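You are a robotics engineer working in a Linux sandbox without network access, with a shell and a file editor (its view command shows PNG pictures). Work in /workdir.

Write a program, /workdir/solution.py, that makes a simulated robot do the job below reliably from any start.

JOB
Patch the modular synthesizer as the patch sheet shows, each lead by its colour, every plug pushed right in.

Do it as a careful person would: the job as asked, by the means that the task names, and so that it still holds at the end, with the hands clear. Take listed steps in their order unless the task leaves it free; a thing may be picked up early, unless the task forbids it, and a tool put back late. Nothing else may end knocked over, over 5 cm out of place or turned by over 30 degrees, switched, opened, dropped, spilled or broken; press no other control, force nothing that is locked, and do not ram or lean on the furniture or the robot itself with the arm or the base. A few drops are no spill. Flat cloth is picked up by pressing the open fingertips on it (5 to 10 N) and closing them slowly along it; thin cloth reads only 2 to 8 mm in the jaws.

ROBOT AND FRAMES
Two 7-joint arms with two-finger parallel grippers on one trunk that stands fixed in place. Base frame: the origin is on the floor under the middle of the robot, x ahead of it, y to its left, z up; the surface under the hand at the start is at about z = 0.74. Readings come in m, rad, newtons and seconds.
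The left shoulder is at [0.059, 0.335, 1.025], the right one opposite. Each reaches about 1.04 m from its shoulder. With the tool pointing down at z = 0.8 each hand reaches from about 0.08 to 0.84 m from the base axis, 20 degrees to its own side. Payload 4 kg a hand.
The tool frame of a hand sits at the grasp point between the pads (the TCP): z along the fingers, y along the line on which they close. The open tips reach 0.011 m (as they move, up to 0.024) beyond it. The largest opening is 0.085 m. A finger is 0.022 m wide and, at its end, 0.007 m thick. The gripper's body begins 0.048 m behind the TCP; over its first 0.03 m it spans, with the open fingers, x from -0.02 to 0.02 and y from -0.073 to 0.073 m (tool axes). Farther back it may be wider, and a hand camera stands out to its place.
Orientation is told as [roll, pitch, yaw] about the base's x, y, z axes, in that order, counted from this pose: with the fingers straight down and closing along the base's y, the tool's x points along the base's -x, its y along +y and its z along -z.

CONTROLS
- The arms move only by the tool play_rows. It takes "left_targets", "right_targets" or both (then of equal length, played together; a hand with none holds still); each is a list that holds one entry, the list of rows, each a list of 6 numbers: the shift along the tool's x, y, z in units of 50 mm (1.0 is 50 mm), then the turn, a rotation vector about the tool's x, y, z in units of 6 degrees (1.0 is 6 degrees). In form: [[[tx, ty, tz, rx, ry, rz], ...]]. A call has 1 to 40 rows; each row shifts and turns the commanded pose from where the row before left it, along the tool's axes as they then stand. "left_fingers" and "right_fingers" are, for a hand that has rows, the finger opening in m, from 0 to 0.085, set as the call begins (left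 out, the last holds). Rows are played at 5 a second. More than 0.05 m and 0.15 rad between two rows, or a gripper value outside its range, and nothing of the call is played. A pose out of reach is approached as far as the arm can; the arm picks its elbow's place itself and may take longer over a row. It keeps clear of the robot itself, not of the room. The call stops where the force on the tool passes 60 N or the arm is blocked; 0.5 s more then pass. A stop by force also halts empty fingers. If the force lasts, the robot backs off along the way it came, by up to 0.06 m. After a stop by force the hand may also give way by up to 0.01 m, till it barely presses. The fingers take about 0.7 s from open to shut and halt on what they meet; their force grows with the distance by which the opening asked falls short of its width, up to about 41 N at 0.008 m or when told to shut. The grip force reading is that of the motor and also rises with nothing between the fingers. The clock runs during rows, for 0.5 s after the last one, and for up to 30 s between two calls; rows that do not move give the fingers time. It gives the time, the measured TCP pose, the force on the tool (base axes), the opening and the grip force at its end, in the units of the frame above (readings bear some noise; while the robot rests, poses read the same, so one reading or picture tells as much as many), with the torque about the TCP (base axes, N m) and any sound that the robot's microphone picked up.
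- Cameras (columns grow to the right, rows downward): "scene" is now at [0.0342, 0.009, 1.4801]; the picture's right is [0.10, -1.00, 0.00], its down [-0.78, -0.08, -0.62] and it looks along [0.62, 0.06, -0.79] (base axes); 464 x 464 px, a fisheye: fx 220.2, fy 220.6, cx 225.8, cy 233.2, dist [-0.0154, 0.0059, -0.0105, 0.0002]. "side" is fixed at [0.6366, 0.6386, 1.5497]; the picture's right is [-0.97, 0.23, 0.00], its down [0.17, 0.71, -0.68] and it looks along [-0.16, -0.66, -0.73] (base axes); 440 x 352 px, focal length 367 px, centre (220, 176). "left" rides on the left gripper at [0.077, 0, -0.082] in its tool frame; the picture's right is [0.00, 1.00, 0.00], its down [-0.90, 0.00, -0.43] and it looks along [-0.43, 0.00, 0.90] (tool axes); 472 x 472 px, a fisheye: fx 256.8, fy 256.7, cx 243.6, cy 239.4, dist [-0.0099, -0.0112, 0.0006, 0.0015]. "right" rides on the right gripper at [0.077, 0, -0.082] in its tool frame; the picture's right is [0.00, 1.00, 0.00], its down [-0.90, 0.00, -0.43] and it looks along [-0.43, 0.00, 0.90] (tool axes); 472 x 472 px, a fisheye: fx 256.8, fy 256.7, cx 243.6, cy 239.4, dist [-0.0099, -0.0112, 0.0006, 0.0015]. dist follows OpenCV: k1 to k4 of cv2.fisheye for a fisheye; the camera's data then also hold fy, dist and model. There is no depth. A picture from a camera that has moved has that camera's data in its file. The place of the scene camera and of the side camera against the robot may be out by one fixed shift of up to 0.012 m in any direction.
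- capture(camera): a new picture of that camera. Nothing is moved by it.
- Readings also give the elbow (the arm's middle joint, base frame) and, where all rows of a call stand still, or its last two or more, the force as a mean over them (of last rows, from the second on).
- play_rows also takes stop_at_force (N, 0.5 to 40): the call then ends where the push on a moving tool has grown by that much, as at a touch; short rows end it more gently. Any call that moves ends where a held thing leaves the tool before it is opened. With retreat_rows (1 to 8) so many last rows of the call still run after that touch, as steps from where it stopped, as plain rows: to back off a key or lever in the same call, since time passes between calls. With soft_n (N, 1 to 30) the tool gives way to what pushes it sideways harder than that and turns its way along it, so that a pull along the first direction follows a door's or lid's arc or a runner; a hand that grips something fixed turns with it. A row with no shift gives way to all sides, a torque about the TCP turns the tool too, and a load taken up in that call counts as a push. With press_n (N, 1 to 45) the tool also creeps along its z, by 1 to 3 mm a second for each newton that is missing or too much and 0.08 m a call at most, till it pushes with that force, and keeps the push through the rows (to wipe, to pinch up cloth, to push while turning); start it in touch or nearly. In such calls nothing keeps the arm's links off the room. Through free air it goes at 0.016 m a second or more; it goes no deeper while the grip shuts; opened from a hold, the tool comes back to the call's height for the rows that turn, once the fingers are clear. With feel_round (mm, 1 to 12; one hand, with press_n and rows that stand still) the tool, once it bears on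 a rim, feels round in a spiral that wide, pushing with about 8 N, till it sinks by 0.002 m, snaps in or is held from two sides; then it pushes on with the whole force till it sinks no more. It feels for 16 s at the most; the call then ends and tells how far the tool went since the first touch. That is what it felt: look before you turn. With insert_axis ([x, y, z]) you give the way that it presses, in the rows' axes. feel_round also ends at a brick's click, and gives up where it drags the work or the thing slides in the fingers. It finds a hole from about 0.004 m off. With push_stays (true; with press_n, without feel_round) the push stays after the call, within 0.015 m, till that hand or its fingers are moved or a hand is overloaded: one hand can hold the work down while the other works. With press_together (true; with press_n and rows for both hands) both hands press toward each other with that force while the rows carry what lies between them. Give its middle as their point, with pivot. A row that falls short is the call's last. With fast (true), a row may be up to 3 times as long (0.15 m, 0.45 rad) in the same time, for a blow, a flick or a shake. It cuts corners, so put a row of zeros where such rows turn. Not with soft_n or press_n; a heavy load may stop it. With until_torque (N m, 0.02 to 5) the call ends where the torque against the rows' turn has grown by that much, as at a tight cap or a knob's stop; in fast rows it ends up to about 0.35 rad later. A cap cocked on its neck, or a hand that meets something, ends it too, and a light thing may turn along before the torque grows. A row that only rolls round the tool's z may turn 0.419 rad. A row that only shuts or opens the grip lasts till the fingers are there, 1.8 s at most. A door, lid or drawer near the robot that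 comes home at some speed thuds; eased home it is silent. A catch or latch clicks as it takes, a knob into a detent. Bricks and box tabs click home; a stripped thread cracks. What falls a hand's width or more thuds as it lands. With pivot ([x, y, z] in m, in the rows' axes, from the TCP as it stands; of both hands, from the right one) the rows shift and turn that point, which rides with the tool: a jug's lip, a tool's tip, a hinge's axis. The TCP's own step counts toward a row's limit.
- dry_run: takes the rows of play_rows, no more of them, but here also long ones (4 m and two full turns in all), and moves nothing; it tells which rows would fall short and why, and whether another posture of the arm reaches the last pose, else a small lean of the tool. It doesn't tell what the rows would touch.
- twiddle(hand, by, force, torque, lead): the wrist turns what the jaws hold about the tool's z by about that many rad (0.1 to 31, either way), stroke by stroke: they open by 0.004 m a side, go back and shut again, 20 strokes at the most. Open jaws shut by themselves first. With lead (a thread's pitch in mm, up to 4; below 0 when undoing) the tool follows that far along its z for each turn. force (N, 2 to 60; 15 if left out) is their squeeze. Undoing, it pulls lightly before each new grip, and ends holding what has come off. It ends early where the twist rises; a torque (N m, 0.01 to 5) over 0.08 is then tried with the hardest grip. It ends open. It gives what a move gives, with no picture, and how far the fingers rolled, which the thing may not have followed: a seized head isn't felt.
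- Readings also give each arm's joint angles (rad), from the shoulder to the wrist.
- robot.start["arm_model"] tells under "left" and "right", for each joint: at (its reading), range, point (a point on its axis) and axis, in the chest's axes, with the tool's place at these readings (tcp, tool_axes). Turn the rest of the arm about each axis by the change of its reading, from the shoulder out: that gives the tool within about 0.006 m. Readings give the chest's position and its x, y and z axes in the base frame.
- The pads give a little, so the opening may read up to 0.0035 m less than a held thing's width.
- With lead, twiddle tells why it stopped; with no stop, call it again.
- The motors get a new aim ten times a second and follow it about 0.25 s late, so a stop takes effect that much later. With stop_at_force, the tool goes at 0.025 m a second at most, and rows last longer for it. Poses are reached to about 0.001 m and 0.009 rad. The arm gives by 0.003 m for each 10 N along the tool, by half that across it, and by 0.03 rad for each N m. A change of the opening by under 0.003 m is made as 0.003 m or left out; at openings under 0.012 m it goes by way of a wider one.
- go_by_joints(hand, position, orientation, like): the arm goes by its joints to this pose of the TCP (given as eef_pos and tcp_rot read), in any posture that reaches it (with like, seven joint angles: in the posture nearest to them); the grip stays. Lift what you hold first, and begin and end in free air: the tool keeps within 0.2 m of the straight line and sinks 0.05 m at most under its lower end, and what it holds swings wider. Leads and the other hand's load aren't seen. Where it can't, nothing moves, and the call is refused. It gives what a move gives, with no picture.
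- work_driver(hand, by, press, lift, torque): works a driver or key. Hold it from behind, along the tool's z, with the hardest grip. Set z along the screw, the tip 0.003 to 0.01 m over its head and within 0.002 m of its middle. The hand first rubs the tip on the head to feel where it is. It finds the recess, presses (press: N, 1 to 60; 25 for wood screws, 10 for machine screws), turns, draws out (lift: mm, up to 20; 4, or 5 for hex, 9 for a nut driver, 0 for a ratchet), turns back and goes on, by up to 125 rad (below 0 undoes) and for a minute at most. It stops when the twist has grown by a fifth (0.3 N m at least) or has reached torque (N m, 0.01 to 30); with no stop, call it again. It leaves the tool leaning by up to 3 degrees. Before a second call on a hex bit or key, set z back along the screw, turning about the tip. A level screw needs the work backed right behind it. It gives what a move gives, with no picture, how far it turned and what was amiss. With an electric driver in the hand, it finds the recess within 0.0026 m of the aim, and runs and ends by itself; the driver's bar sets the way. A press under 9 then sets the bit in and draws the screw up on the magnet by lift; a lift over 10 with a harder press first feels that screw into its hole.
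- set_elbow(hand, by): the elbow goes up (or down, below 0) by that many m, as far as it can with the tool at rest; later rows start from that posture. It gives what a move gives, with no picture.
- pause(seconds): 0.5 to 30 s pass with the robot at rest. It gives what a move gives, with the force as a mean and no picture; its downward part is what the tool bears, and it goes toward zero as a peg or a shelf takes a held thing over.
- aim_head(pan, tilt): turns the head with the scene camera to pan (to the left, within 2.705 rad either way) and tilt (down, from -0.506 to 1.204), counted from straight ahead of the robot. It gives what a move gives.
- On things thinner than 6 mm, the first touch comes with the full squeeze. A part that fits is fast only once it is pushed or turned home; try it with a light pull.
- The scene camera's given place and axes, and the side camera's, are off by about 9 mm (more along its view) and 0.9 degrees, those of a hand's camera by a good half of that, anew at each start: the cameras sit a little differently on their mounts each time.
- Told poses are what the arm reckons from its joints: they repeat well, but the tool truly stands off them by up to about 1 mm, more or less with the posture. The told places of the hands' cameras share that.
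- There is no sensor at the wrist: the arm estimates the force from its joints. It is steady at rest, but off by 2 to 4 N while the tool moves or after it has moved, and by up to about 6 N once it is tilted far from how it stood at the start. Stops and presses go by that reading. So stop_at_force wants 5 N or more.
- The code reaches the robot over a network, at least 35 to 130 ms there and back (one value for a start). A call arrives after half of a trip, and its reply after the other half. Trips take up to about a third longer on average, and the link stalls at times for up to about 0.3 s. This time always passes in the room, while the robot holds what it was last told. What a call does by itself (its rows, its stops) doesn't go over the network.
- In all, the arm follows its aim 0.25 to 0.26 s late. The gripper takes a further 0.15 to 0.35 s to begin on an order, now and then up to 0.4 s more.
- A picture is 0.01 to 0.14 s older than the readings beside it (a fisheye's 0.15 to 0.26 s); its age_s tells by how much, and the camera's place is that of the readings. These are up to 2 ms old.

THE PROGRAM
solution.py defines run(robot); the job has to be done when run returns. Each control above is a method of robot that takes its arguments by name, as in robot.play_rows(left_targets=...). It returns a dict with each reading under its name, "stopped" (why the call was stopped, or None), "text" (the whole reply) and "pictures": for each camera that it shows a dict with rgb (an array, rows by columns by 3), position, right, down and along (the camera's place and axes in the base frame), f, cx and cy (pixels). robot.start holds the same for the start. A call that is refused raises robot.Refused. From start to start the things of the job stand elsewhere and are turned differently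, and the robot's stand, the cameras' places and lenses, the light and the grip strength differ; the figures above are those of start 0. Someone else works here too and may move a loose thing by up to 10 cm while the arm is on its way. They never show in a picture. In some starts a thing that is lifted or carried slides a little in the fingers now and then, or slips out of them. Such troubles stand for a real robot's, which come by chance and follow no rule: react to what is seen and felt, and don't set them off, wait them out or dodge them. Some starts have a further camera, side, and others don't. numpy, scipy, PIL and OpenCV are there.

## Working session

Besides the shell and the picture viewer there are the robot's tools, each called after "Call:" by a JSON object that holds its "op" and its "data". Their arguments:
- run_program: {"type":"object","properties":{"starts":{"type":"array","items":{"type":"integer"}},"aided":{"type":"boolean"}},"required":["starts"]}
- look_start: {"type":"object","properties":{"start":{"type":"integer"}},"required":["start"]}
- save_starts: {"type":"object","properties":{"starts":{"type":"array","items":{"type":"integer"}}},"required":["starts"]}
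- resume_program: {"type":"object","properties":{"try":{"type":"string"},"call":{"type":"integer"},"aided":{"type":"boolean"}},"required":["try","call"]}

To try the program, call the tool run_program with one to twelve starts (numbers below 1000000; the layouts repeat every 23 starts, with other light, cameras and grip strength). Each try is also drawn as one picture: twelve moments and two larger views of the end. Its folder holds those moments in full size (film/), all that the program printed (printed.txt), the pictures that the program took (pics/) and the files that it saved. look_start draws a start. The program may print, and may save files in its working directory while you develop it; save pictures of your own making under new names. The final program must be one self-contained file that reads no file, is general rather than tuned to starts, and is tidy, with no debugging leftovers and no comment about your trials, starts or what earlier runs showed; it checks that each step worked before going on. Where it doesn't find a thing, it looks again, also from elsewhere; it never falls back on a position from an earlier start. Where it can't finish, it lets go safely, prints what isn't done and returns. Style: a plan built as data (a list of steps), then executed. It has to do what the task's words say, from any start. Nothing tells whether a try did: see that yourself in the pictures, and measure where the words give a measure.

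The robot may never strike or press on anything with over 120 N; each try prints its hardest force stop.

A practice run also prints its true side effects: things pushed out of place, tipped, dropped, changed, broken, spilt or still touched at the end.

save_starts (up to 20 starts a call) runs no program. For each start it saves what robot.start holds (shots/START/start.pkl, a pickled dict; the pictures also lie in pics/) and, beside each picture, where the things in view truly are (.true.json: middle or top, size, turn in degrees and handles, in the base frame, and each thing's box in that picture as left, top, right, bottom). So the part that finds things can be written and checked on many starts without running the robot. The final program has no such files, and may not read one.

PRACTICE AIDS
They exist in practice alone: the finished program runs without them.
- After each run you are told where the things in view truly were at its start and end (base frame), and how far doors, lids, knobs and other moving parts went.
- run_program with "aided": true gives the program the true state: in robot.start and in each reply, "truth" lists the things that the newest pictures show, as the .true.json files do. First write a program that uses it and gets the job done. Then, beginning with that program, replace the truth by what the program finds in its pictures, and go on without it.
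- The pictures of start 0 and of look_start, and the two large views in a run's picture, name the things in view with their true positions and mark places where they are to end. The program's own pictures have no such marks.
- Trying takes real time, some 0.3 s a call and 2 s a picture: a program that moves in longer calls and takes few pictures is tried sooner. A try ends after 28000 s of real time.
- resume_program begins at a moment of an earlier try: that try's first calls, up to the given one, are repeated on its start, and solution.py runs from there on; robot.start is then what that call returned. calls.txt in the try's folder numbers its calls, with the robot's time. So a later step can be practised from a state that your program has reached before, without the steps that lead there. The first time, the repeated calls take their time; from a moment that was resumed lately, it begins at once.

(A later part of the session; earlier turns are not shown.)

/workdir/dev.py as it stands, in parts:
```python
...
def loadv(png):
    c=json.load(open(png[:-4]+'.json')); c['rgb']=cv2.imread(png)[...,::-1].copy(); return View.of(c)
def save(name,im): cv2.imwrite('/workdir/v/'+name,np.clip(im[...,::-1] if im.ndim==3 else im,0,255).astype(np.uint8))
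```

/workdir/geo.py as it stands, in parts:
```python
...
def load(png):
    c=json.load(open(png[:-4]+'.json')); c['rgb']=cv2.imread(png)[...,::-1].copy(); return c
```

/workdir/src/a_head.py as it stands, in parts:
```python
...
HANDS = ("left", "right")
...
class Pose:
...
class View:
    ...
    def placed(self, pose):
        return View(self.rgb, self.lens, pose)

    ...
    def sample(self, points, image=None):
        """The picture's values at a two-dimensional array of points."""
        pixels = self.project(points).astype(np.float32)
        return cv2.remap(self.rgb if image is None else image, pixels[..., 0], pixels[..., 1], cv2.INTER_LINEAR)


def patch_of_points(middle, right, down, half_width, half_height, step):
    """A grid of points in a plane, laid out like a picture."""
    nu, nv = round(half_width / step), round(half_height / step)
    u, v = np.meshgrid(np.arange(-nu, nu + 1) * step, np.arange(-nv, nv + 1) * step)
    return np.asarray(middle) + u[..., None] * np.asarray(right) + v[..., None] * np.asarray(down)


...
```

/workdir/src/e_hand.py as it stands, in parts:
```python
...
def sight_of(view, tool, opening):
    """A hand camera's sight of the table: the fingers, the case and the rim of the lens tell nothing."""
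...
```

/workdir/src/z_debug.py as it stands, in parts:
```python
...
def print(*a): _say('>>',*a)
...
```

```bash
cd /workdir && cat src/b_panel.py src/c_sheet.py lg.py dev.py mk.sh mont.py; ls runs; ls runs/015_start0 runs/015_start0/film
```

```text
# ---------------------------------------------------------------- finding the panel

def find_panel(view):
    """The bench's rough pose from the panel's light, dark and blue faces, and a score up to 1."""
    red, green, blue = np.moveaxis(cv2.GaussianBlur(view.rgb, (0, 0), 0.8) + 8, -1, 0)
    blueness = np.log(blue / red)
    count, _, stats, middles = cv2.connectedComponentsWithStats(
        ((blueness > 0.45) & (blue > 35) & (blue > green)).astype(np.uint8))
    blobs = sorted(range(1, count), key=lambda k: -stats[k, cv2.CC_STAT_AREA])[:8]
    faces = np.repeat(list(PANEL_FACES), 6)
    marks = np.array([[0, jack_y(j) + dy, z] for j in range(JACKS)
                      for dy in (-0.009, 0.009) for z in (0.025, 0.070, 0.120)])
    blue_middle = marks[faces == "B"].mean(0)

    def best_of(xs, ys, yaws, anchor):
        found = []
        for yaw in yaws:
            places = np.array([[x, y, TABLE_Z] for x in xs for y in ys]) - turn("z", yaw) @ anchor
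            points = places[:, None] + marks @ turn("z", yaw).T
            score = (0.7 * correlation(view.sample(points, np.log(red)), 1.0 * (faces == "L"))
                     + 0.3 * correlation(view.sample(points, blueness), 1.0 * (faces == "B")))
            found.append((score.max(), *places[score.argmax(), :2], yaw))
        return max(found)

    best, wide, fine = (0.0, 0.7, 0.0, 0.0), np.arange(-0.04, 0.041, 0.008), np.arange(-0.016, 0.017, 0.002)
    for k in blobs:
        x, y, _ = view.at_height(middles[k], TABLE_Z + blue_middle[2])
        if 0.35 < np.hypot(x, y) < 1.2:
            best = max(best, best_of(x + wide, y + wide, np.arange(-75, 76, 3.0), blue_middle * [1, 1, 0]))
    score, x, y, yaw = best_of(best[1] + fine, best[2] + fine, best[3] + np.arange(-4, 4.1, 0.5), np.zeros(3))
    return bench_pose(x, y, TABLE_Z, yaw), score


def spot_jacks(view, reach, least=0.85):
    """The pixel of each jack seen within reach of where the view (in the bench frame) expects it."""
    step, size = 0.0004, 20
    radius = np.hypot(*np.mgrid[-size:size + 1, -size:size + 1]) * step
    red, found = np.ascontiguousarray(view.rgb[..., 0]), {}
    for jack, face in enumerate(PANEL_FACES):
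        sight = jack_place(jack) - view.pose.p
        if sight[0] < 0.45 * np.linalg.norm(sight):
            continue
        look = np.select([radius < 0.002, radius < 0.0055], [0.1, 0.6], 1.0 if face == "L" else 0.2)
        blur = max(1.5, 0.8 * np.linalg.norm(sight) / view.lens["f"][0] / step)
        half = reach + size * step
        points = patch_of_points(jack_place(jack), (0, -1, 0), (0, 0, -1), half, half, step)
        match = cv2.matchTemplate(view.sample(points, red), cv2.GaussianBlur(look.astype(np.float32), (0, 0), blur),
                                  cv2.TM_CCOEFF_NORMED)
        row, col = np.unravel_index(match.argmax(), match.shape)
        if match[row, col] > least and 0 < min(row, col) and max(row, col) < len(match) - 1:
            down, right = ((a - c) / (2 * (a - 2 * b + c)) for a, b, c in
                           (match[row - 1:row + 2, col], match[row, col - 1:col + 2]))
            found[jack] = view.project(points[row + size, col + size] - np.array([0, right, down]) * step)
    return found


def calibrate(views, bench, mount):
    """Fit the bench's pose and the camera's seat on its mount to the jacks seen in views (base frame)."""
    def unpack(x):
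        return bench_pose(*x[:3] / 1000, x[3]), pose_from([*x[4:7] / 1000, *np.radians(x[7:])])

    def misses(x, seen):
        bench, mount = unpack(x)
        return np.concatenate([view.placed(view.pose @ mount).project(bench(jack_place(jack))) - pixel
                               for view, jacks in zip(views, seen) for jack, pixel in jacks.items()]
                              + [x[4:7] / 15, x[7:] / 2, [(x[2] - 1000 * TABLE_Z) / 15]])

    x = np.r_[1000 * bench.p, yaw_of(bench.R[:, 0]), 1000 * mount.p, Rotation.from_matrix(mount.R).as_rotvec(True)]
    for reach in (0.012, 0.006, 0.003):
        seen = [spot_jacks(view.placed(bench.inverse() @ view.pose @ mount), reach) for view in views]
        fit = least_squares(misses, x, args=(seen,), loss="cauchy", f_scale=reach * 150)
        x = fit.x
        bench, mount = unpack(x)
    return bench, mount, [len(jacks) for jacks in seen], np.median(np.abs(fit.fun))


# ---------------------------------------------------------------- reading the sheet

def read_sheet(view):
    """The two jacks of each colour, from the arcs of the sheet's diagram; None if they don't pair up."""
    step, down = 0.0005, -SHEET_UP
    flat = view.sample(patch_of_points(SHEET_FOOT + 0.045 * SHEET_UP, (0, -1, 0), down, 0.29, 0.05, step))
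    rows, cols = np.mgrid[-16:17, -16:17]
    dot = cv2.GaussianBlur((np.hypot(rows, cols) > 10).astype(np.float32), (0, 0), 2.5)
    match = cv2.GaussianBlur(cv2.matchTemplate(np.ascontiguousarray(flat.min(-1)), dot, cv2.TM_CCOEFF_NORMED), (0, 0), 1.5)
    best, counts = (0.0,), np.arange(JACKS) - (JACKS - 1) / 2
    middles = np.mgrid[20:len(match) - 20, 470:match.shape[1] - 470].reshape(2, -1, 1)
    for pitch in np.arange(0.028, 0.032, 0.0001) / step:
        for slope in np.arange(-1.0, 1.1, 0.25):
            rows, cols = middles + np.round([counts * slope, counts * pitch]).astype(int)[:, None]
            score = match[rows, cols].mean(1)
            best = max(best, (score.max(), *rows[score.argmax()] + 16, *cols[score.argmax()] + 16))
    if best[0] < 0.45:
        return None
    ends = {}
    for jack, (row, col) in enumerate(np.reshape(best[1:], (2, JACKS)).T.astype(int)):
        paper = np.median(flat[row - 34:row - 22, col - 28:col + 29].reshape(-1, 3), 0)
        above = flat[row - 16:row - 8, col - 2:col + 3].mean((0, 1)) / paper
        within = flat[row - 6:row - 1, col - 2:col + 3].mean() / paper.mean()
        tint = chroma(150 * above)
        if np.linalg.norm(tint) > 0.3:
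            ends.setdefault(max(TINTS, key=lambda c: unit(TINTS[c]) @ tint), []).append(jack)
        elif within > 0.55:
            ends.setdefault("white", []).append(jack)
    return ends if set(ends) == set(COLOURS) and all(len(e) == 2 for e in ends.values()) else None

import sys,re
# compact log: lg.py run [from to]
L=open(f'runs/{sys.argv[1]}/log.txt').read().splitlines(); a,b=(map(int,sys.argv[2:4]) if len(sys.argv)>3 else (0,9999))
for l in L:
    m=re.match(r'\[\d+s c(\d+)\]',l)
    if m and a<=int(m[1])<=b:
        l=re.sub(r'stopped in row (\d+) \(\w+ hand\): ',r'stop r\1 ',l).replace('the force on the tool changed by as much as was asked; the commanded pose is now the measured one','force').replace('; the commanded pose is now the measured one','').replace(' pitch ',' p').replace(' yaw ',' y').replace(' tilt ',' t')
        print(re.sub(' +',' ',l)[:260])
import glob,json,pickle,sys,os
src=''.join(open(f).read() for f in sorted(glob.glob('/workdir/src/[a-y]_*.py')))
exec(compile(src,'sol','exec'))
np.set_printoptions(suppress=True,linewidth=200,precision=4)
def loadv(png):
    c=json.load(open(png[:-4]+'.json')); c['rgb']=cv2.imread(png)[...,::-1].copy(); return View.of(c)
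def save(name,im): cv2.imwrite('/workdir/v/'+name,np.clip(im[...,::-1] if im.ndim==3 else im,0,255).astype(np.uint8))
#!/bin/sh
# mk.sh [final]
cd /workdir; if [ "$1" = final ]; then cat src/[a-y]_*.py > solution.py; else cat src/[a-z]_*.py > solution.py; fi; python -c "import solution" && wc -l solution.py
import sys
from PIL import Image, ImageDraw
# mont.py out scale cols files...
out,s,cols=sys.argv[1],float(sys.argv[2]),int(sys.argv[3]); fs=sys.argv[4:]
ims=[Image.open(f).convert('RGB') for f in fs]
W=int(max(i.width for i in ims)*s);H=int(max(i.height for i in ims)*s)
M=Image.new('RGB',(W*cols,H*((len(ims)+cols-1)//cols)))
for k,(i,f) in enumerate(zip(ims,fs)):
    i=i.resize((int(i.width*s),int(i.height*s)),Image.BICUBIC); ImageDraw.Draw(i).text((3,3),f.split('/')[-1],fill=(255,255,0)); M.paste(i,(k%cols*W,k//cols*H))
M.save(out)
003_start0
004_start0
005_start0
006_start0
007_start0
008_start0
009_start0
010_start0
011_start0
012_start0
013_start0
014_start0
014_start2
014_start21
014_start4
015_start0
015_start1
015_start21
015_start3
015_start5
015_start7
runs/015_start0:
calls.txt
film
film.png
log.pkl
log.txt
pics
printed.txt
solution.py

runs/015_start0/film:
00_0s.png
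01_47s.png
02_89s.png
03_131s.png
04_194s.png
05_269s.png
06_335s.png
07_463s.png
08_643s.png
09_815s.png
10_955s.png
11_1105s.png
```

```bash
cd /workdir && python lg.py 015_start0 0 330
```

```text
[27s c4] calib [0.7014 0.0158 0.7391] -0.5 [-0.0014 0.6613 -0.6511] [-0.0694 0.1412 0.1437] [15] 0.043 real 17
[37s c12] calib [0.7024 0.0199 0.7387] 0.16 [ 0.7418 -0.1889 -0.2798] [-0.2518 0.7009 -0.336 ] [15, 11, 11, 13, 14] 0.12 real 31
[39s c14] >> the sheet shows {'red': [0, 2], 'yellow': [1, 8], 'blue': [4, 6], 'green': [7, 10], 'orange': [9, 11], 'white': [12, 13]}
[42s c16] find red [16] (-136.2,23.8,6.0) y-11.9 p0.0 ov 0.89 | (-126.3,76.0,6.0) y-10.9 p0.0 ov 0.86 TRUE (-125.6,75.9,7.3) y-11 t0 | (-136.7,24.0,7.3) y-13 t0
[42s c16] find yellow [16] (-163.5,266.5,6.0) y-2.7 p0.0 ov 0.86 | (-159.2,321.1,6.0) y-0.6 p0.0 ov 0.85 TRUE (-158.0,319.7,7.3) y-4 t0 | (-163.1,265.7,7.3) y-4 t0
[42s c16] find blue [16] (-43.1,-51.8,6.0) y-6.1 p-0.0 ov 0.82 | (-36.5,-105.6,6.0) y-7.6 p-0.0 ov 0.80 TRUE (-44.0,-51.5,7.3) y-6 t0 | (-37.1,-104.5,7.3) y-7 t0
[42s c16] find green [16] (-72.8,186.5,6.0) y7.0 p-0.0 ov 0.82 | (-66.9,132.8,6.0) y7.6 p-0.0 ov 0.81 TRUE (-72.3,186.0,7.3) y6 t0 | (-66.5,133.0,7.3) y6 t0
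[42s c16] find orange [16] (-23.9,-301.0,6.0) y18.4 p-0.0 ov 0.85 | (-3.3,-350.5,6.0) y17.8 p-0.0 ov 0.84 | (-34.5,-305.0,6.0) y-144.0 p0.0 ov 0.65 TRUE 
[42s c16] find white [16] (-45.8,5.9,6.0) y16.5 p-0.0 ov 0.82 | (-46.9,60.5,6.0) y16.5 p-0.0 ov 0.82 | (-136.8,-442.2,6.0) y-170.7 p0.0 ov 0.77 TRUE (-45.6,61.5,7.3) y16 t0 | (-43.7,7.5,7.3) y17 t1
[42s c16] plan [('red', 2), ('red', 0), ('white', 12), ('white', 13), ('blue', 6), ('blue', 4), ('green', 7), ('green', 10), ('yellow', 1), ('yellow', 8), ('orange', 11), ('orange', 9), (None, None)]
[45s c18] find red [18] (-136.8,23.8,6.0) y-12.8 p-0.0 ov 0.90 | (-126.6,75.6,6.0) y-11.3 p-0.0 ov 0.88 TRUE (-125.6,75.9,7.3) y-11 t0 | (-136.7,24.0,7.3) y-13 t0
[49s c22] find red [22, 20] (-137.4,24.0,8.8) y-12.7 p-4.1 ov 0.88 | (-127.2,75.6,8.7) y-11.4 p-2.4 ov 0.87 TRUE (-125.6,75.9,7.3) y-11 t0 | (-136.7,24.0,7.3) y-13 t0
[49s c22] pick left red lean 22.0 cost 0.4 q [ 0.3 0.8 -0.6 1.4 -2.5 -1. -1.1]
[59s c27] gripped 0.0121 tool err [0.5 0.1 0.6]
[60s c29] held red delta (-0.1,-0.5,-3.7) y-0.0 p-8.6 ov 0.74 expected (-150.1,26.4,35.6) y-12.8 p-3.9 TRUE (-125.6,75.9,7.3) y-11 t0 | (-149.7,26.1,33.3) y-13 t1
[64s c31] held red delta (-0.6,-0.4,-4.6) y-0.0 p-8.4 ov 0.68 expected (-49.9,151.2,138.6) y0.1 p0.1 TRUE (-100.8,91.3,9.3) y-49 t4 | (-49.4,151.2,136.3) y-0 t5
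[69s c35] play_rows stop r6 the force on the tool changed by as much as was asked; the commanded pose now lies on the row's line {}
[69s c35] push gap 15.5 False off [-15.5 0.4 -0.4] [-5.9, 0.6, -0.7]
[78s c36] play_rows stop r3 it sank and bears again, or is held from two sides {}
[79s c37] play_rows stop r5 the force on the tool changed by as much as was asked; the commanded pose now lies on the row's line {}
[79s c37] push gap 9.1 False off [-9.1 0. -0.2] [-5.7, 2.3, 1.2]
[81s c38] >> the red plug stopped 9 mm short
[89s c43] find red [43] (-108.5,85.7,6.0) y-53.6 p0.0 ov 0.85 | (-99.0,149.7,6.0) y-0.0 p-0.0 ov 0.84 TRUE (-109.6,85.4,7.3) y-54 t1 | (-99.5,149.3,8.3) y1 t4
[92s c47] find red [47, 45] (-109.5,85.3,8.0) y-54.1 p-0.0 ov 0.86 TRUE (-109.6,85.4,7.3) y-54 t1 | (-99.5,149.3,8.3) y1 t4
[92s c47] pick left red lean 22.0 cost 0.9 q [ 0. 0.8 -0.6 1.4 -2.5 -1. -0.8]
[102s c52] gripped 0.0121 tool err [ 0.1 -0.2 0. ]
[104s c54] held red delta (-0.3,0.2,-2.0) y-0.0 p-11.7 ov 0.75 expected (-115.9,94.6,36.1) y-54.4 p-0.0 TRUE (-115.6,95.4,35.3) y-54 t1 | (-103.4,150.5,11.3) y-3 t19
[107s c56] held red delta (-0.9,-1.0,-3.1) y0.0 p-13.5 ov 0.69 expected (-50.9,150.4,139.9) y0.0 p-0.1 TRUE (-50.5,150.2,139.3) y-0 t0 | (-95.2,158.0,20.3) y106 t45
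[112s c60] play_rows stop r6 the force on the tool changed by as much as was asked; the commanded pose now lies on the row's line {}
[112s c60] push gap 14.6 False off [-14.6 -0.3 0.6] [-2.1, 0.6, 0.5]
[116s c61] play_rows stop r3 it sank and bears again, or is held from two sides {}
[118s c62] play_rows {'heard': 'snap'}
[118s c63] push gap 0.8 True off [-1.2 -0.4 -1.4] [-4.8, 2.1, -0.1]
[122s c66] >> Step(action='plug in', colour='red', jack=2) True
[124s c68] find red [68] (-40.8,188.1,6.0) y-169.0 p0.0 ov 0.75 | (-113.2,147.5,6.0) y-141.2 p0.0 ov 0.62 | (-66.4,180.6,6.0) y-166.9 p0.1 ov 0.58 TRUE (-14.5,150.1,109.3) y-0 t0 | (-37.7,185.0,14.3) y118 t29
[128s c72] find red [72, 70] (-42.6,185.9,16.5) y21.6 p23.6 ov 0.86 TRUE (-14.5,150.1,109.3) y-0 t0 | (-37.7,185.0,14.3) y118 t29
[128s c72] pick left red lean 50.0 cost 6.9 q [-0.2 0.7 -0.6 1.4 -2.6 -0.9 -0.6]
[138s c77] >> the fingers closed to 0.0 mm, not on the red plug alone
[141s c80] find red [80] (-14.2,201.1,6.0) y64.3 p-0.0 ov 0.74 | (-44.3,128.3,6.0) y-119.7 p0.0 ov 0.57 TRUE (-14.5,150.1,109.3) y-0 t1 | (-10.7,204.8,11.3) y148 t20
[145s c84] find red [84, 82] (-17.1,202.6,17.5) y58.9 p3.3 ov 0.87 | (-17.8,190.2,5.9) y-95.4 p21.8 ov 0.61 TRUE (-14.5,150.1,109.3) y-0 t1 | (-10.7,204.8,11.3) y148 t20
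[145s c84] >> the red plug lies where it cannot be gripped
[149s c86] find red [86] (-14.7,200.8,6.0) y64.1 p-0.0 ov 0.74 | (-46.1,125.4,6.0) y-119.2 p0.0 ov 0.58 TRUE (-14.5,150.1,109.3) y-0 t1 | (-10.7,204.8,11.3) y148 t20
[153s c90] find red [90, 88] (-15.7,202.8,14.2) y59.2 p3.3 ov 0.87 | (-17.8,190.4,5.7) y-97.4 p19.1 ov 0.59 TRUE (-14.5,150.1,109.3) y-0 t1 | (-10.7,204.8,11.3) y148 t20
[153s c90] >> the red plug lies where it cannot be gripped
[153s c90] >> Step(action='plug in', colour='red', jack=0) False
[156s c92] find white [92] (-49.0,57.8,6.0) y19.6 p-0.0 ov 0.87 | (-42.9,6.4,6.0) y16.1 p-0.0 ov 0.85 | (47.6,-443.4,6.0) y2.0 p-0.0 ov 0.73 TRUE (-49.6,58.4,7.3) y20 t0 | (-43.7,7.5,7.3) y17 t0
[159s c96] find white [96, 94] (-49.9,57.3,8.9) y19.9 p-2.5 ov 0.86 | (-44.5,6.3,8.9) y16.6 p-2.4 ov 0.85 TRUE (-49.6,58.4,7.3) y20 t0 | (-43.7,7.5,7.3) y17 t0
[159s c96] pick left white lean 28.0 cost 1.1 q [ 0.1 0.7 -0.5 1.4 -2.6 -0.9 -0.8]
[169s c101] gripped 0.0121 tool err [ 0.4 -0.2 0.9]
[170s c103] held white delta (0.6,-0.8,-3.4) y0.0 p-16.6 ov 0.41 expected (-64.1,52.2,34.6) y20.0 p-2.3 TRUE (-63.6,52.4,32.3) y20 t0 | (-43.7,6.5,7.3) y17 t0
[174s c105] held white delta (1.6,0.3,-8.0) y0.0 p5.5 ov 0.20 expected (-50.3,-150.5,139.6) y-0.0 p0.1 TRUE (-49.3,-150.8,137.3) y-0 t3 | (-42.0,-23.7,7.3) y-124 t0
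[177s c107] play_rows stop r6 the force on the tool changed by as much as was asked; the commanded pose now lies on the row's line {}
[177s c107] push gap 16.7 False off [-16.7 -1.4 -0.5] [-4.5, 0.5, -1.4]
[197s c110] push gap -1.8 False off [ 1.7 -0.6 5.2] [-9.2, -3.6, -2.4]
[199s c111] >> the white plug stopped -2 mm short
[208s c116] find white [116] (-85.7,-135.6,6.0) y-55.9 p-0.0 ov 0.84 | (-60.9,-34.7,6.0) y45.6 p0.0 ov 0.82 | (48.1,-441.1,6.0) y-1.8 p0.0 ov 0.75 TRUE (-85.2,-132.7,10.3) y-53 t4 | (-61.2,-33.5,7.3) y46 t0
[212s c120] find white [120, 118] (-60.3,-34.3,6.3) y45.6 p-1.7 ov 0.88 TRUE (-85.2,-132.7,10.3) y-53 t3 | (-61.2,-33.5,7.3) y46 t0
[212s c120] pick left white lean 28.0 cost 1.4 q [ 0.5 1. -0.4 0.8 -2.6 -1.2 -0.8]
[222s c125] gripped 0.0121 tool err [-0.7 0.7 0.8]
[223s c127] held white delta (1.3,-0.2,-8.5) y0.0 p1.6 ov 0.41 expected (-70.3,-45.7,31.4) y45.6 p-1.7 TRUE (-83.6,-135.1,13.3) y-40 t15 | (-70.2,-45.5,31.3) y46 t0
[227s c129] held white delta (1.2,-0.3,-7.1) y-0.0 p23.3 ov 0.19 expected (-49.3,-150.1,139.5) y-0.1 p0.2 TRUE (-74.8,-161.4,15.3) y-113 t30 | (-49.3,-149.8,139.3) y-0 t2
[230s c131] play_rows stop r6 the force on the tool changed by as much as was asked; the commanded pose now lies on the row's line {}
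[230s c131] push gap 15.3 False off [-15.3 -0.5 0.8] [-3.9, 0.1, 0.4]
[233s c132] play_rows stop r3 it sank and bears again, or is held from two sides {}
[234s c133] play_rows stop r4 the force on the tool changed by as much as was asked; the commanded pose now lies on the row's line {}
[234s c133] push gap 6.8 False off [-6.8 0.2 -0.6] [-3.4, 1.4, -1.8]
[236s c134] >> the white plug stopped 7 mm short
[244s c139] find white [139] (-73.8,-157.0,6.0) y62.4 p0.0 ov 0.79 | (47.0,-441.9,6.0) y2.5 p0.0 ov 0.74 | (-60.4,-202.2,6.0) y2.3 p0.0 ov 0.73 TRUE (-57.4,-194.2,12.3) y-168 t-11 | (-77.2,-147.3,14.3) y14 t29
[252s c142] calib [0.6968 0.0203 0.7404] 0.17 [ 0.0001 -0.307 0.3008] [0.0287 0.1227 0.1253] [14] 0.031 real 320
[262s c150] calib [0.7017 0.0181 0.74 ] -0.03 [-2.8114 2.9221 4.0025] [0.0721 0.1907 0.2555] [14, 12, 11, 11, 12] 0.154 real 329
[266s c154] find white [154, 152] (-61.7,-195.5,11.8) y15.4 p-8.5 ov 0.86 | (-77.6,-150.2,19.5) y50.5 p20.3 ov 0.74 TRUE (-56.2,-192.6,11.0) y-168 t-11 | (-76.1,-145.8,13.0) y14 t29
[266s c154] pick right white lean 22.0 cost 1.9 q [ 0.1 0.7 -0.4 1.3 -2.7 -0.9 -0.6]
[276s c159] gripped 0.0123 tool err [ 0.2 0.6 -0.1]
[277s c161] held white delta (-0.8,0.2,-12.8) y0.0 p2.3 ov 0.36 expected (-78.6,-151.4,49.3) y50.5 p20.1 TRUE (-55.2,-190.5,9.0) y-165 t-2 | (-76.9,-147.1,41.0) y-24 t23
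[280s c163] held white delta (0.2,-0.7,-10.9) y0.0 p-2.7 ov 0.24 expected (-50.7,-149.1,139.8) y0.5 p-0.1 TRUE (-55.2,-194.7,7.0) y-171 t0 | (-44.9,-149.1,134.0) y-24 t3
[285s c167] play_rows stop r5 the force on the tool changed by as much as was asked; the commanded pose now lies on the row's lin {}
[285s c167] push gap 19.8 False off [-19.8 1.1 -1. ] [-2.9, -0.4, -1.2]
[301s c168] play_rows stop r3 it sank and bears again, or is held from two sides {}
[303s c170] push gap -3.2 False off [ 2.8 -0. -2.5] [-3.1, -1.0, -0.3]
[305s c171] >> the white plug stopped -3 mm short
[312s c174] >> Step(action='plug in', colour='white', jack=12) False
[314s c176] find white [176] (-96.5,-151.4,6.0) y29.9 p0.0 ov 0.75 | (34.2,-439.7,6.0) y0.8 p-0.0 ov 0.72 | (-69.9,-205.8,6.0) y-21.9 p-0.0 ov 0.71 TRUE (-66.2,-198.8,10.0) y165 t-9 | (-97.5,-138.4,15.0) y-44 t33
[320s c180] find white [180, 178] TRUE (-66.2,-198.8,10.0) y165 t-9 | (-97.5,-138.4,15.0) y-44 t33
[320s c180] >> the white plug is not where it was
[324s c182] find white [182] (43.0,-445.5,6.0) y79.7 p-0.0 ov 0.73 | (-96.5,-151.9,6.0) y28.7 p0.0 ov 0.72 | (-70.4,-205.8,6.0) y-22.6 p-0.0 ov 0.71 TRUE (-66.2,-198.8,10.0) y165 t-9 | (-97.5,-138.4,15.0) y-44 t33
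[328s c186] find white [186, 184] (-70.9,-200.1,10.4) y-12.1 p-10.9 ov 0.86 | (-98.6,-142.4,18.5) y6.2 p29.8 ov 0.79 TRUE (-66.2,-198.8,10.0) y165 t-9 | (-97.5,-138.4,15.0) y-44 t33
[328s c186] pick right white lean 22.0 cost 1.6 q [ 0. 0.7 -0.5 1.5 -2.6 -0.9 -0.7]
[339s c191] gripped 0.0121 tool err [0.4 0.7 0.3]
[340s c193] held white delta (-1.4,-1.2,-12.7) y0.0 p-0.1 ov 0.44 expected (-94.4,-141.9,48.6) y6.2 p29.5 TRUE (-66.2,-198.8,10.0) y165 t-10 | (-92.1,-138.7,45.0) y-80 t32
[343s c195] held white delta (0.8,2.2,-7.2) y-0.0 p28.7 ov 0.17 expected (-50.6,-180.1,139.6) y0.0 p0.2 TRUE (-57.1,-212.0,6.0) y-176 t0 | (-46.9,-178.0,138.0) y-60 t3
[348s c199] play_rows stop r6 the force on the tool changed by as much as was asked; the commanded pose now lies on the row's lin {}
[348s c199] push gap 17.2 False off [-17.2 -0. 0.3] [-3.1, 0.2, 0.4]
[353s c200] play_rows stop r3 it sank and bears again, or is held from two sides {}
[355s c201] play_rows stop r5 the force on the tool changed by as much as was asked; the commanded pose now lies on the row's lin {}
[355s c201] push gap 8.9 False off [-8.9 0.3 -0.2] [-4.4, -0.3, -1.4]
[356s c202] >> the white plug stopped 9 mm short
[364s c207] find white [207] (-75.6,-186.9,6.0) y30.1 p-0.0 ov 0.74 | (42.0,-439.3,6.0) y-2.4 p0.0 ov 0.74 | (-53.7,-232.1,6.0) y-18.2 p-0.0 ov 0.72 TRUE (-49.1,-224.6,10.0) y170 t-10 | (-77.3,-175.3,13.0) y-47 t27
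[370s c211] find white [211, 209] TRUE (-49.1,-224.6,10.0) y170 t-10 | (-77.3,-175.3,13.0) y-47 t27
[370s c211] >> the white plug is not where it was
[370s c211] >> Step(action='plug in', colour='white', jack=13) False
[373s c213] find blue [213] (-35.8,-68.1,6.0) y29.7 p-0.0 ov 0.84 | (-14.4,-98.5,6.0) y34.7 p-0.0 ov 0.84 TRUE (-35.9,-65.4,6.0) y30 t0 | (-14.7,-95.6,6.0) y36 t0
[377s c217] find blue [217, 215] (-14.8,-98.0,7.3) y35.2 p-0.7 ov 0.88 | (-36.2,-67.8,7.6) y29.9 p-1.1 ov 0.86 TRUE (-35.9,-65.4,6.0) y30 t0 | (-14.7,-95.6,6.0) y36 t0
[377s c217] pick right blue lean 28.0 cost 1.9 q [ 0.3 0.9 -0.5 1.1 -2.6 -1.1 -0.9]
[387s c222] gripped 0.0121 tool err [-0.4 -0.3 -0.3]
[389s c224] held blue delta (0.8,-1.5,-2.5) y0.0 p-7.6 ov 0.67 expected (-48.2,-74.7,33.8) y29.7 p-0.9 TRUE (-46.9,-74.4,33.0) y30 t0 | (-14.7,-95.6,6.0) y36 t0
[392s c226] held blue delta (-6.2,-1.7,-9.6) y0.0 p-7.8 ov 0.72 expected (-50.9,29.1,140.7) y0.2 p-0.2 TRUE (-49.3,29.9,140.0) y0 t1 | (-15.2,-91.4,6.0) y6 t0
[395s c228] play_rows stop r6 the force on the tool changed by as much as was asked; the commanded pose now lies on the row's lin {}
[395s c228] push gap 16.4 False off [-16.4 1.5 -1.1] [-2.1, -0.4, -0.4]
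[401s c229] play_rows stop r3 it sank and bears again, or is held from two sides {}
[402s c230] play_rows stop r5 the force on the tool changed by as much as was asked; the commanded pose now lies on the row's lin {}
[402s c230] push gap 5.8 False off [-5.8 0.4 -0.9] [-1.8, 0.2, -1.7]
[404s c231] >> the blue plug stopped 6 mm short
[412s c236] find blue [236] (-17.0,-92.0,6.0) y-7.9 p-0.0 ov 0.85 | (-91.1,32.7,6.0) y21.3 p0.0 ov 0.81 TRUE (-91.1,34.0,6.0) y20 t1 | (-17.2,-89.8,6.0) y-8 t0
[416s c240] find blue [240, 238] (-91.3,31.6,7.9) y20.8 p-1.6 ov 0.81 TRUE (-91.1,34.0,6.0) y20 t1 | (-17.2,-89.8,6.0) y-8 t0
[416s c240] pick right blue lean 22.0 cost 0.4 q [ 0.6 0.9 -0.4 1. -2.6 -1.2 -1. ]
[425s c245] gripped 0.0121 tool err [ 0.2 -0. -0.1]
[426s c247] held blue delta (0.5,-2.0,-2.1) y0.0 p-8.6 ov 0.81 expected (-102.8,27.4,35.4) y20.8 p-2.0 TRUE (-102.1,27.9,34.0) y21 t0 | (-17.2,-89.7,6.0) y-9 t0
[429s c249] held blue delta (-6.4,-1.3,-10.9) y0.0 p-1.3 ov 0.74 expected (-49.7,30.2,140.6) y-0.0 p0.3 TRUE (-48.3,30.9,139.0) y0 t2 | (-18.2,-90.9,6.0) y-5 t0
[434s c253] play_rows stop r6 the force on the tool changed by as much as was asked; the commanded pose now lies on the row's lin {}
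[434s c253] push gap 15.4 False off [-15.4 1.7 1.7] [-2.3, 1.0, 0.3]
[438s c254] play_rows stop r3 it sank and bears again, or is held from two sides {}
[440s c255] play_rows stop r5 the force on the tool changed by as much as was asked; the commanded pose now lies on the row's lin {}
[440s c255] push gap 6.4 False off [-6.4 0.6 -0.2] [-1.4, -0.4, -1.0]
[441s c256] >> the blue plug stopped 6 mm short
[450s c261] find blue [261] (-19.7,-91.0,6.0) y-10.8 p-0.0 ov 0.84 | (-90.5,33.9,6.0) y18.4 p0.0 ov 0.81 TRUE (-90.1,35.1,6.0) y18 t1 | (-20.1,-88.6,6.0) y-11 t0
[453s c265] find blue [265, 263] (-91.1,33.1,8.5) y18.1 p-1.3 ov 0.83 TRUE (-90.1,35.1,6.0) y18 t1 | (-20.1,-88.6,6.0) y-11 t0
[453s c265] pick right blue lean 22.0 cost 0.4 q [ 0.6 0.9 -0.4 0.9 -2.6 -1.2 -1. ]
[463s c270] gripped 0.0121 tool err [0.4 0. 0.5]
[464s c272] held blue delta (0.0,-2.1,-3.1) y0.0 p-7.9 ov 0.82 expected (-102.6,29.5,36.4) y18.2 p-1.3 TRUE (-102.1,30.1,34.0) y18 t0 | (-20.1,-88.6,6.0) y-11 t0
[467s c274] held blue delta (-7.2,-1.5,-11.3) y0.0 p1.3 ov 0.76 expected (-50.2,29.6,139.6) y-0.0 p-0.2 TRUE (-49.3,29.9,137.0) y0 t1 | (-21.2,-89.9,6.0) y-6 t0
[471s c277] play_rows stop r6 the force on the tool changed by as much as was asked; the commanded pose now lies on the row's lin {}
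[471s c277] push gap 16.1 False off [-16.1 0.5 -0.4] [-2.6, -0.5, 0.1]
[482s c278] play_rows stop r3 it sank and bears again, or is held from two sides {}
[484s c279] play_rows stop r4 the force on the tool changed by as much as was asked; the commanded pose now lies on the row's lin {}
[484s c279] push gap 7.9 False off [-7.9 -0.8 -0.4] [-3.1, -0.1, -1.2]
[485s c280] >> the blue plug stopped 8 mm short
[492s c283] >> Step(action='plug in', colour='blue', jack=6) False
[494s c285] find blue [285] (-21.3,-91.0,6.0) y-10.8 p-0.0 ov 0.84 | (-91.0,33.7,6.0) y18.4 p0.0 ov 0.79 TRUE (-91.2,35.1,6.0) y17 t1 | (-21.1,-88.6,6.0) y-11 t0
[497s c289] find blue [289, 287] (-91.5,32.3,8.9) y17.7 p-1.9 ov 0.81 TRUE (-91.2,35.1,6.0) y17 t1 | (-21.1,-88.6,6.0) y-11 t0
[497s c289] pick right blue lean 22.0 cost 0.4 q [ 0.6 0.9 -0.4 0.9 -2.6 -1.2 -1. ]
[507s c294] gripped 0.0121 tool err [ 0. -0.4 -0.4]
[508s c296] held blue delta (0.7,-2.0,-2.0) y0.0 p-7.9 ov 0.79 expected (-103.3,28.7,36.8) y17.7 p-1.7 TRUE (-101.1,29.1,35.0) y18 t1 | (-21.1,-88.6,6.0) y-11 t0
[511s c298] held blue delta (0.1,-1.9,-4.2) y0.0 p-6.5 ov 0.63 expected (-50.3,89.5,140.4) y-0.3 p-0.3 TRUE (-48.3,89.9,138.0) y0 t3 | (-21.1,-89.6,6.0) y-12 t0
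[516s c302] play_rows stop r6 the force on the tool changed by as much as was asked; the commanded pose now lies on the row's lin {}
[516s c302] push gap 17.0 False off [-17. 1. -1.7] [-2.0, -0.8, -1.0]
[523s c303] play_rows stop r3 it sank and bears again, or is held from two sides {}
[524s c304] play_rows stop r5 the force on the tool changed by as much as was asked; the commanded pose now lies on the row's lin {}
[524s c304] push gap 9.5 False off [-9.5 0.7 -0.2] [-5.6, -1.5, 0.7]
[526s c305] >> the blue plug stopped 9 mm short
[534s c310] find blue [310] (-21.5,-90.4,6.0) y-20.7 p-0.0 ov 0.84 | (-96.5,93.3,6.0) y33.5 p-0.0 ov 0.78 TRUE (-95.9,93.5,6.0) y32 t2 | (-22.0,-88.2,6.0) y-21 t0
[538s c314] find blue [314, 312] (-96.2,91.1,7.7) y32.6 p-0.6 ov 0.82 TRUE (-95.9,93.5,6.0) y32 t2 | (-22.0,-88.2,6.0) y-21 t0
[538s c314] pick right blue lean 22.0 cost 0.6 q [ 0.7 1. -0.5 0.8 -2.5 -1.3 -1. ]
[548s c319] gripped 0.0121 tool err [0.5 0.2 0.2]
[549s c321] held blue delta (0.5,-1.8,-2.2) y-0.0 p-8.4 ov 0.78 expected (-106.5,84.9,35.5) y32.6 p-0.6 TRUE (-105.9,85.5,34.0) y33 t2 | (-22.0,-88.2,6.0) y-21 t0
[552s c323] held blue delta (-0.8,-1.8,-7.4) y0.0 p2.1 ov 0.66 expected (-49.0,89.4,139.8) y0.2 p0.3 TRUE (-48.3,89.9,138.0) y0 t3 | (-23.1,-89.3,6.0) y-18 t0
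[556s c326] play_rows stop r6 the force on the tool changed by as much as was asked; the commanded pose now lies on the row's lin {}
[556s c326] push gap 16.1 False off [-16.1 0.9 0.3] [-1.3, -0.1, -0.7]
[571s c328] play_rows stop r5 the force on the tool changed by as much as was asked; the commanded pose now lies on the row's lin {}
[571s c328] push gap 15.2 False off [-15.2 0.8 0.1] [-4.3, -0.3, -0.2]
[572s c329] >> the blue plug stopped 15 mm short
```

```bash
cd /workdir && ls runs/015_start0/pics | head -8; python - <<'E'
import json,glob,collections
zs=collections.Counter()
for f in glob.glob('shots/*/**/*scene*.true.json',recursive=True):
    t=json.load(open(f))
    t=t if isinstance(t,list) else (t.get('things') or sum([v for v in t.values() if isinstance(v,list)],[]))
    for x in t:
        zs[(x['name'] if 'plug' not in x['name'] else 'plug',x.get('centre',[0,0,0])[2])]+=1
print(zs)
E
cat > t8.py <<'E'
from dev import *
def crop(run,n,s=4):
    f=glob.glob(f'runs/{run}/pics/{n:03d}_*.png')[0]
    im=cv2.imread(f)[...,::-1]
    return cv2.resize(im[215:365,185:305],None,fx=s,fy=s,interpolation=cv2.INTER_CUBIC)
ims=[crop('015_start0',n,3) for n in (29,31,103,105,224,226,298,323)]
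save('a.png',np.vstack([np.hstack(ims[:4]),np.hstack(ims[4:])]))
E
python t8.py
```

```text
000_left.json
000_left.png
000_right.json
000_right.png
000_scene.json
000_scene.png
000_side.json
000_side.png
Counter({('plug', 0.746): 229, ('orange patch lead', 0.743): 23, ('green patch lead', 0.743): 19, ('yellow patch lead', 0.743): 18, ('red patch lead', 0.743): 18, ('white patch lead', 0.743): 17, ('blue patch lead', 0.743): 17, ('white patch lead', 0.744): 5, ('red patch lead', 0.744): 4, ('blue patch lead', 0.744): 3, ('green patch lead', 0.744): 3, ('yellow patch lead', 0.742): 2, ('blue patch lead', 0.742): 2, ('yellow patch lead', 0.744): 2, ('yellow patch lead', 0.741): 1, ('blue patch lead', 0.745): 1, ('plug', 0.747): 1, ('red patch lead', 0.745): 1, ('green patch lead', 0.746): 1, ('white patch lead', 0.745): 1})Traceback (most recent call last):
  File "/workdir/t8.py", line 6, in <module>
    ims=[crop('015_start0',n,3) for n in (29,31,103,105,224,226,298,323)]
         ~~~~^^^^^^^^^^^^^^^^^^
  File "/workdir/t8.py", line 3, in crop
    f=glob.glob(f'runs/{run}/pics/{n:03d}_*.png')[0]
      ~~~~~~~~~~~~~~~~~~~~~~~~~~~~~~~~~~~~~~~~~~~^^^
IndexError: list index out of range
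```

View /workdir/v/a.png

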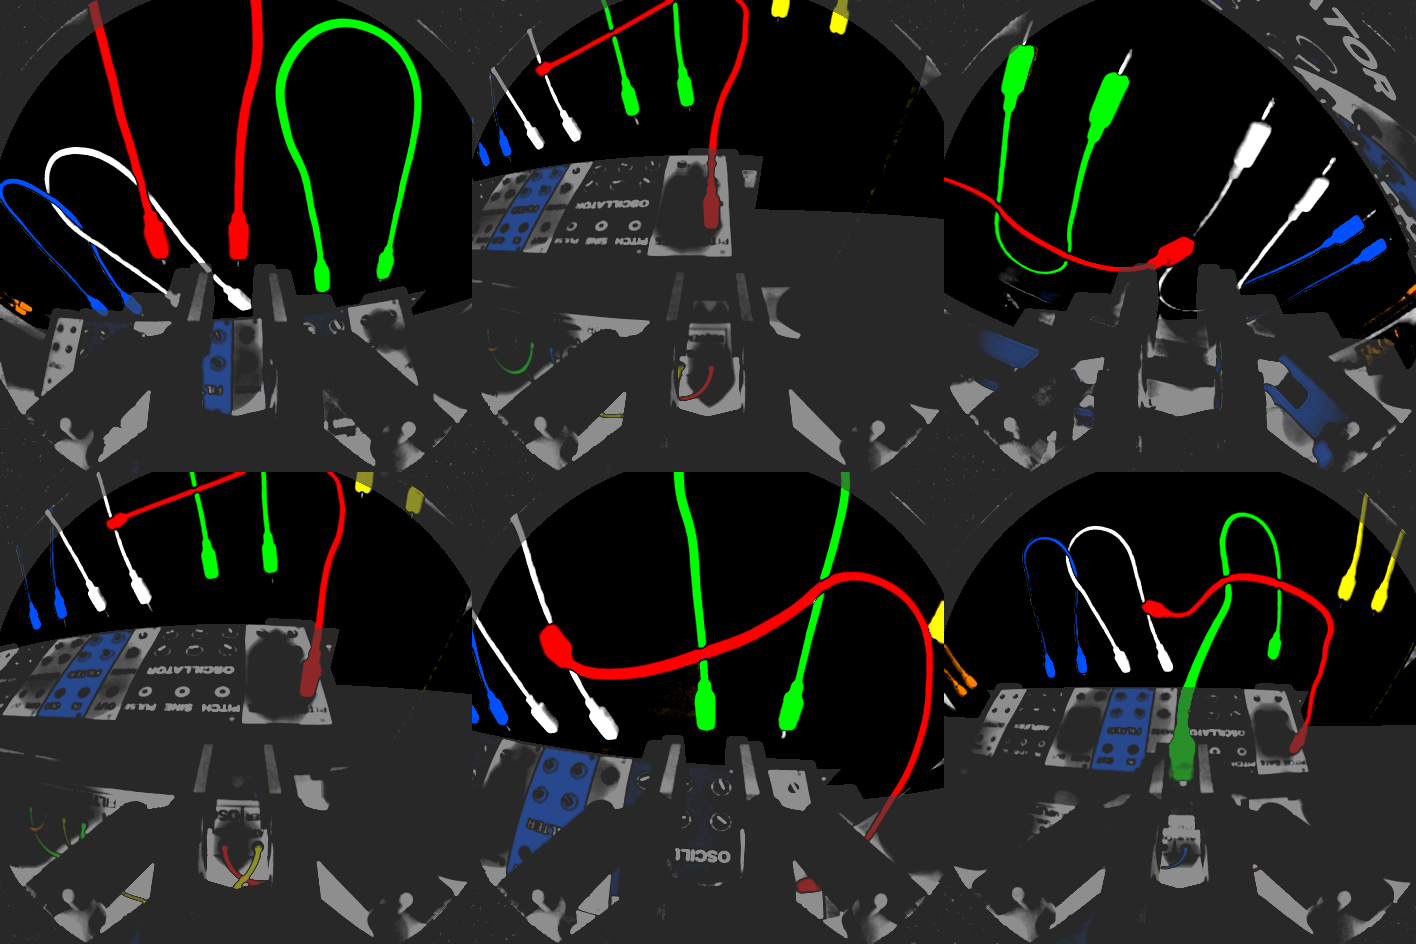

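```bash
cd /workdir && ls runs/015_start0/pics | sed -n 9,40p | tr '\n' ' '; ls runs/015_start0/pics | wc -l; head -40 runs/015_start0/calls.txt | cut -c1-150
```

```text
006_left.json 006_left.png 009_left.json 009_left.png 011_left.json 011_left.png 013_left.json 013_left.png 016_left.json 016_left.png 018_left.json 018_left.png 021_left.json 021_left.png 023_left.json 023_left.png 026_left.json 026_left.png 028_left.json 028_left.png 037_left.json 037_left.png 039_left.json 039_left.png 055_left.json 055_left.png 057_left.json 057_left.png 059_left.json 059_left.png 068_left.json 068_left.png 330
1 11.9 s go_by_joints
2 23.9 s go_by_joints
3 27.3 s play_rows
4 27.3 s capture
5 30.1 s play_rows
6 30.1 s capture
7 32.5 s play_rows
8 32.5 s capture
9 34.9 s play_rows
10 34.9 s capture
11 37.1 s play_rows
12 37.1 s capture
13 39.2 s play_rows
14 39.3 s capture
15 42.1 s play_rows
16 42.2 s capture
17 45.4 s play_rows
18 45.5 s capture
19 47.4 s play_rows
20 47.4 s capture
21 49.0 s play_rows
22 49.1 s capture
23 51.5 s play_rows
24 53.5 s play_rows
25 55.4 s play_rows
26 57.0 s play_rows
27 58.9 s play_rows
28 60.3 s play_rows
29 60.3 s capture
30 63.8 s play_rows
31 63.9 s capture
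32 65.2 s play_rows
33 66.1 s play_rows
34 67.0 s play_rows
35 68.8 s play_rows
36 77.8 s play_rows
37 79.2 s play_rows
38 80.6 s play_rows
39 83.3 s play_rows
40 85.1 s play_rows
```

```bash
cd /workdir && cat >> dev.py <<'E'
import functools
@functools.lru_cache(None)
def picmap(run):
    caps=[int(l.split()[0]) for l in open(f'/workdir/runs/{run}/calls.txt') if l.split()[-1]=='capture']
    fs=sorted((f for f in glob.glob(f'/workdir/runs/{run}/pics/*.png') if not os.path.basename(f).startswith('000')),key=lambda f:int(os.path.basename(f).split('_')[0]))
    return dict(zip(caps[len(caps)-len(fs):],fs))
def pic(run,n): return cv2.imread(picmap(run)[n])[...,::-1].copy()
@functools.lru_cache(None)
def runlog(run): return pickle.load(open(f'/workdir/runs/{run}/log.pkl','rb'))
def entry(run,n): return next(e for e in runlog(run) if e['kind']=='sight' and e['n']==n)
def view_at(run,n): return loadv(picmap(run)[n]).placed(Pose(*entry(run,n)['cam']))
def sight_at(run,n):
    e=entry(run,n); return sight_of(view_at(run,n),Pose(*e['tool']),e['opening'])
def things(t):
    if isinstance(t,dict): t=t.get('things') or sum([v for v in t.values() if isinstance(v,list)],[])
    return t or []
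def tile(ims,cols):
    h=max(i.shape[0] for i in ims); w=max(i.shape[1] for i in ims); M=np.zeros((h*((len(ims)+cols-1)//cols),w*cols,3),np.uint8)
    for k,i in enumerate(ims): M[k//cols*h:k//cols*h+i.shape[0],k%cols*w:k%cols*w+i.shape[1]]=np.clip(i,0,255)
    return M
def label(im,t):
    im=np.ascontiguousarray(np.clip(im,0,255).astype(np.uint8)); cv2.putText(im,str(t),(3,13),0,0.45,(255,255,0),1); return im
E
cat > t8.py <<'E'
from dev import *
def crop(run,n,s=4):
    return label(cv2.resize(pic(run,n)[215:365,185:305],None,fx=s,fy=s,interpolation=cv2.INTER_CUBIC),n)
save('a.png',tile([crop('015_start0',n,3) for n in (29,31,103,105,224,226,298,323)],4))
print(things(entry('015_start0',31)['truth'])[:3])
E
python t8.py
```

```text
[{'name': 'yellow patch lead', 'centre': [0.436, 0.32, 0.742], 'corners': [[0.369, 0.31, 0.741], [0.518, 0.287, 0.746], [0.522, 0.341, 0.746], [0.37, 0.342, 0.741]], 'top_z': 0.746}, {'name': 'yellow patch plug', 'centre': [0.546, 0.339, 0.746], 'size': [0.012, 0.012, 0.052], 'yaw': -94.0, 'tilt': 90, 'foot_top_z': [0.74, 0.752]}, {'name': 'yellow patch plug', 'centre': [0.541, 0.285, 0.746], 'size': [0.012, 0.012, 0.052], 'yaw': -94.0, 'tilt': 90, 'foot_top_z': [0.74, 0.752]}]
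```

View /workdir/v/a.png

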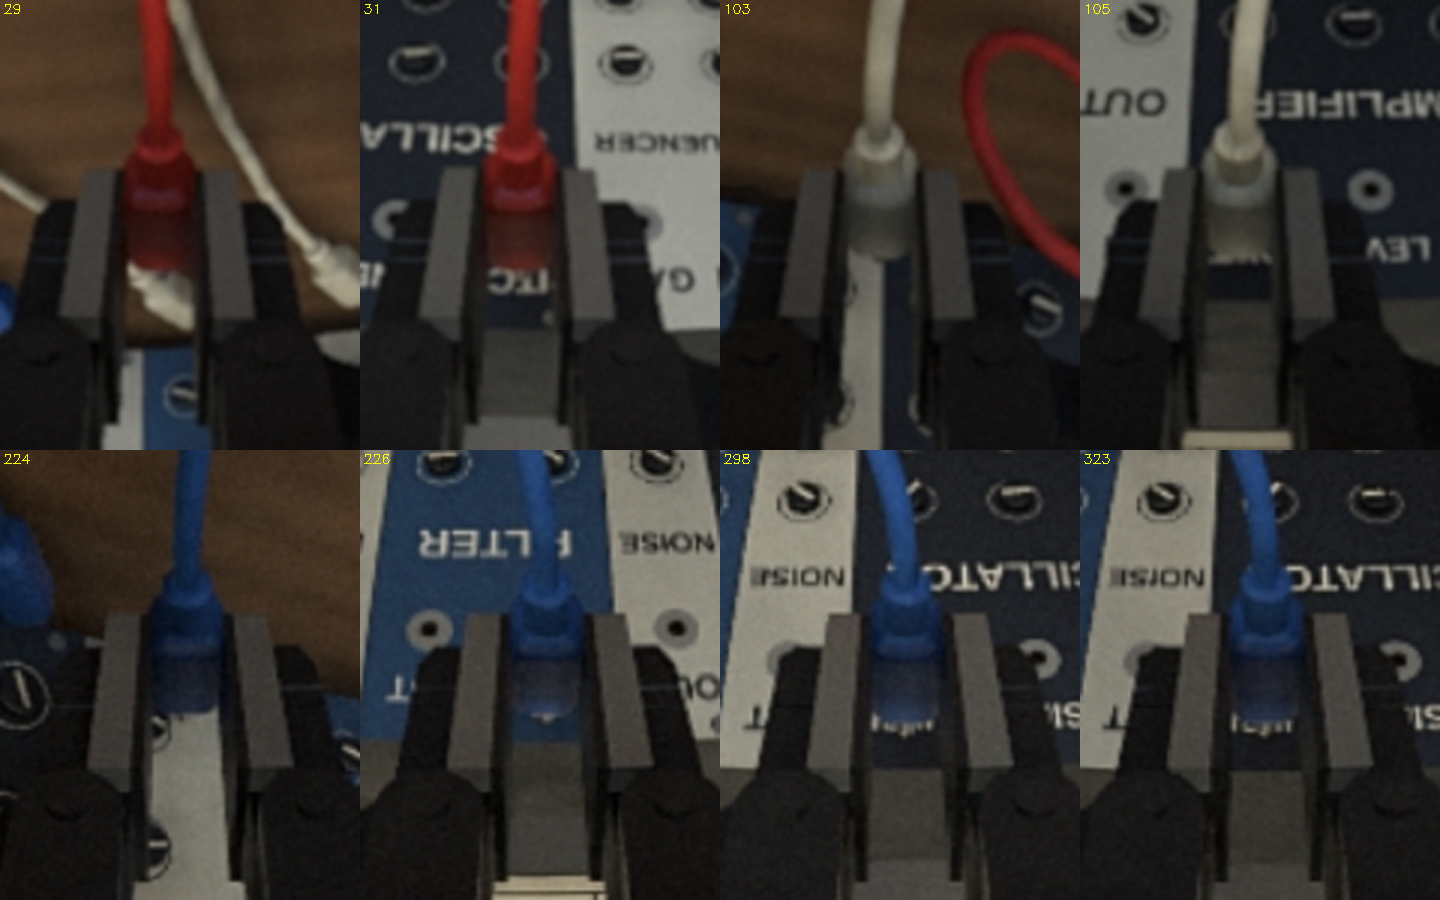

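```bash
cd /workdir && cat > t8.py <<'E'
from dev import *
ims=[]
for run in ['015_start%d'%k for k in (0,1,3,5,7,21)]:
    for hand in HANDS:
        es=[e for e in runlog(run) if e['kind']=='sight' and e['hand']==hand and e['opening']<0.002]
        if not es: continue
        e=es[0]; v=view_at(run,e['n']); T=Pose(*e['tool'])
        P=T(patch_of_points([0.011,0,0.0],(0,1,0),(0,0,-1),0.02,0.032,0.0002))
        ims.append(label(v.sample(P)*2,f'{run[9:]} {hand} {e["opening"]}'))
save('a.png',tile(ims,6))
E
python t8.py
```

```text
(no output)
```

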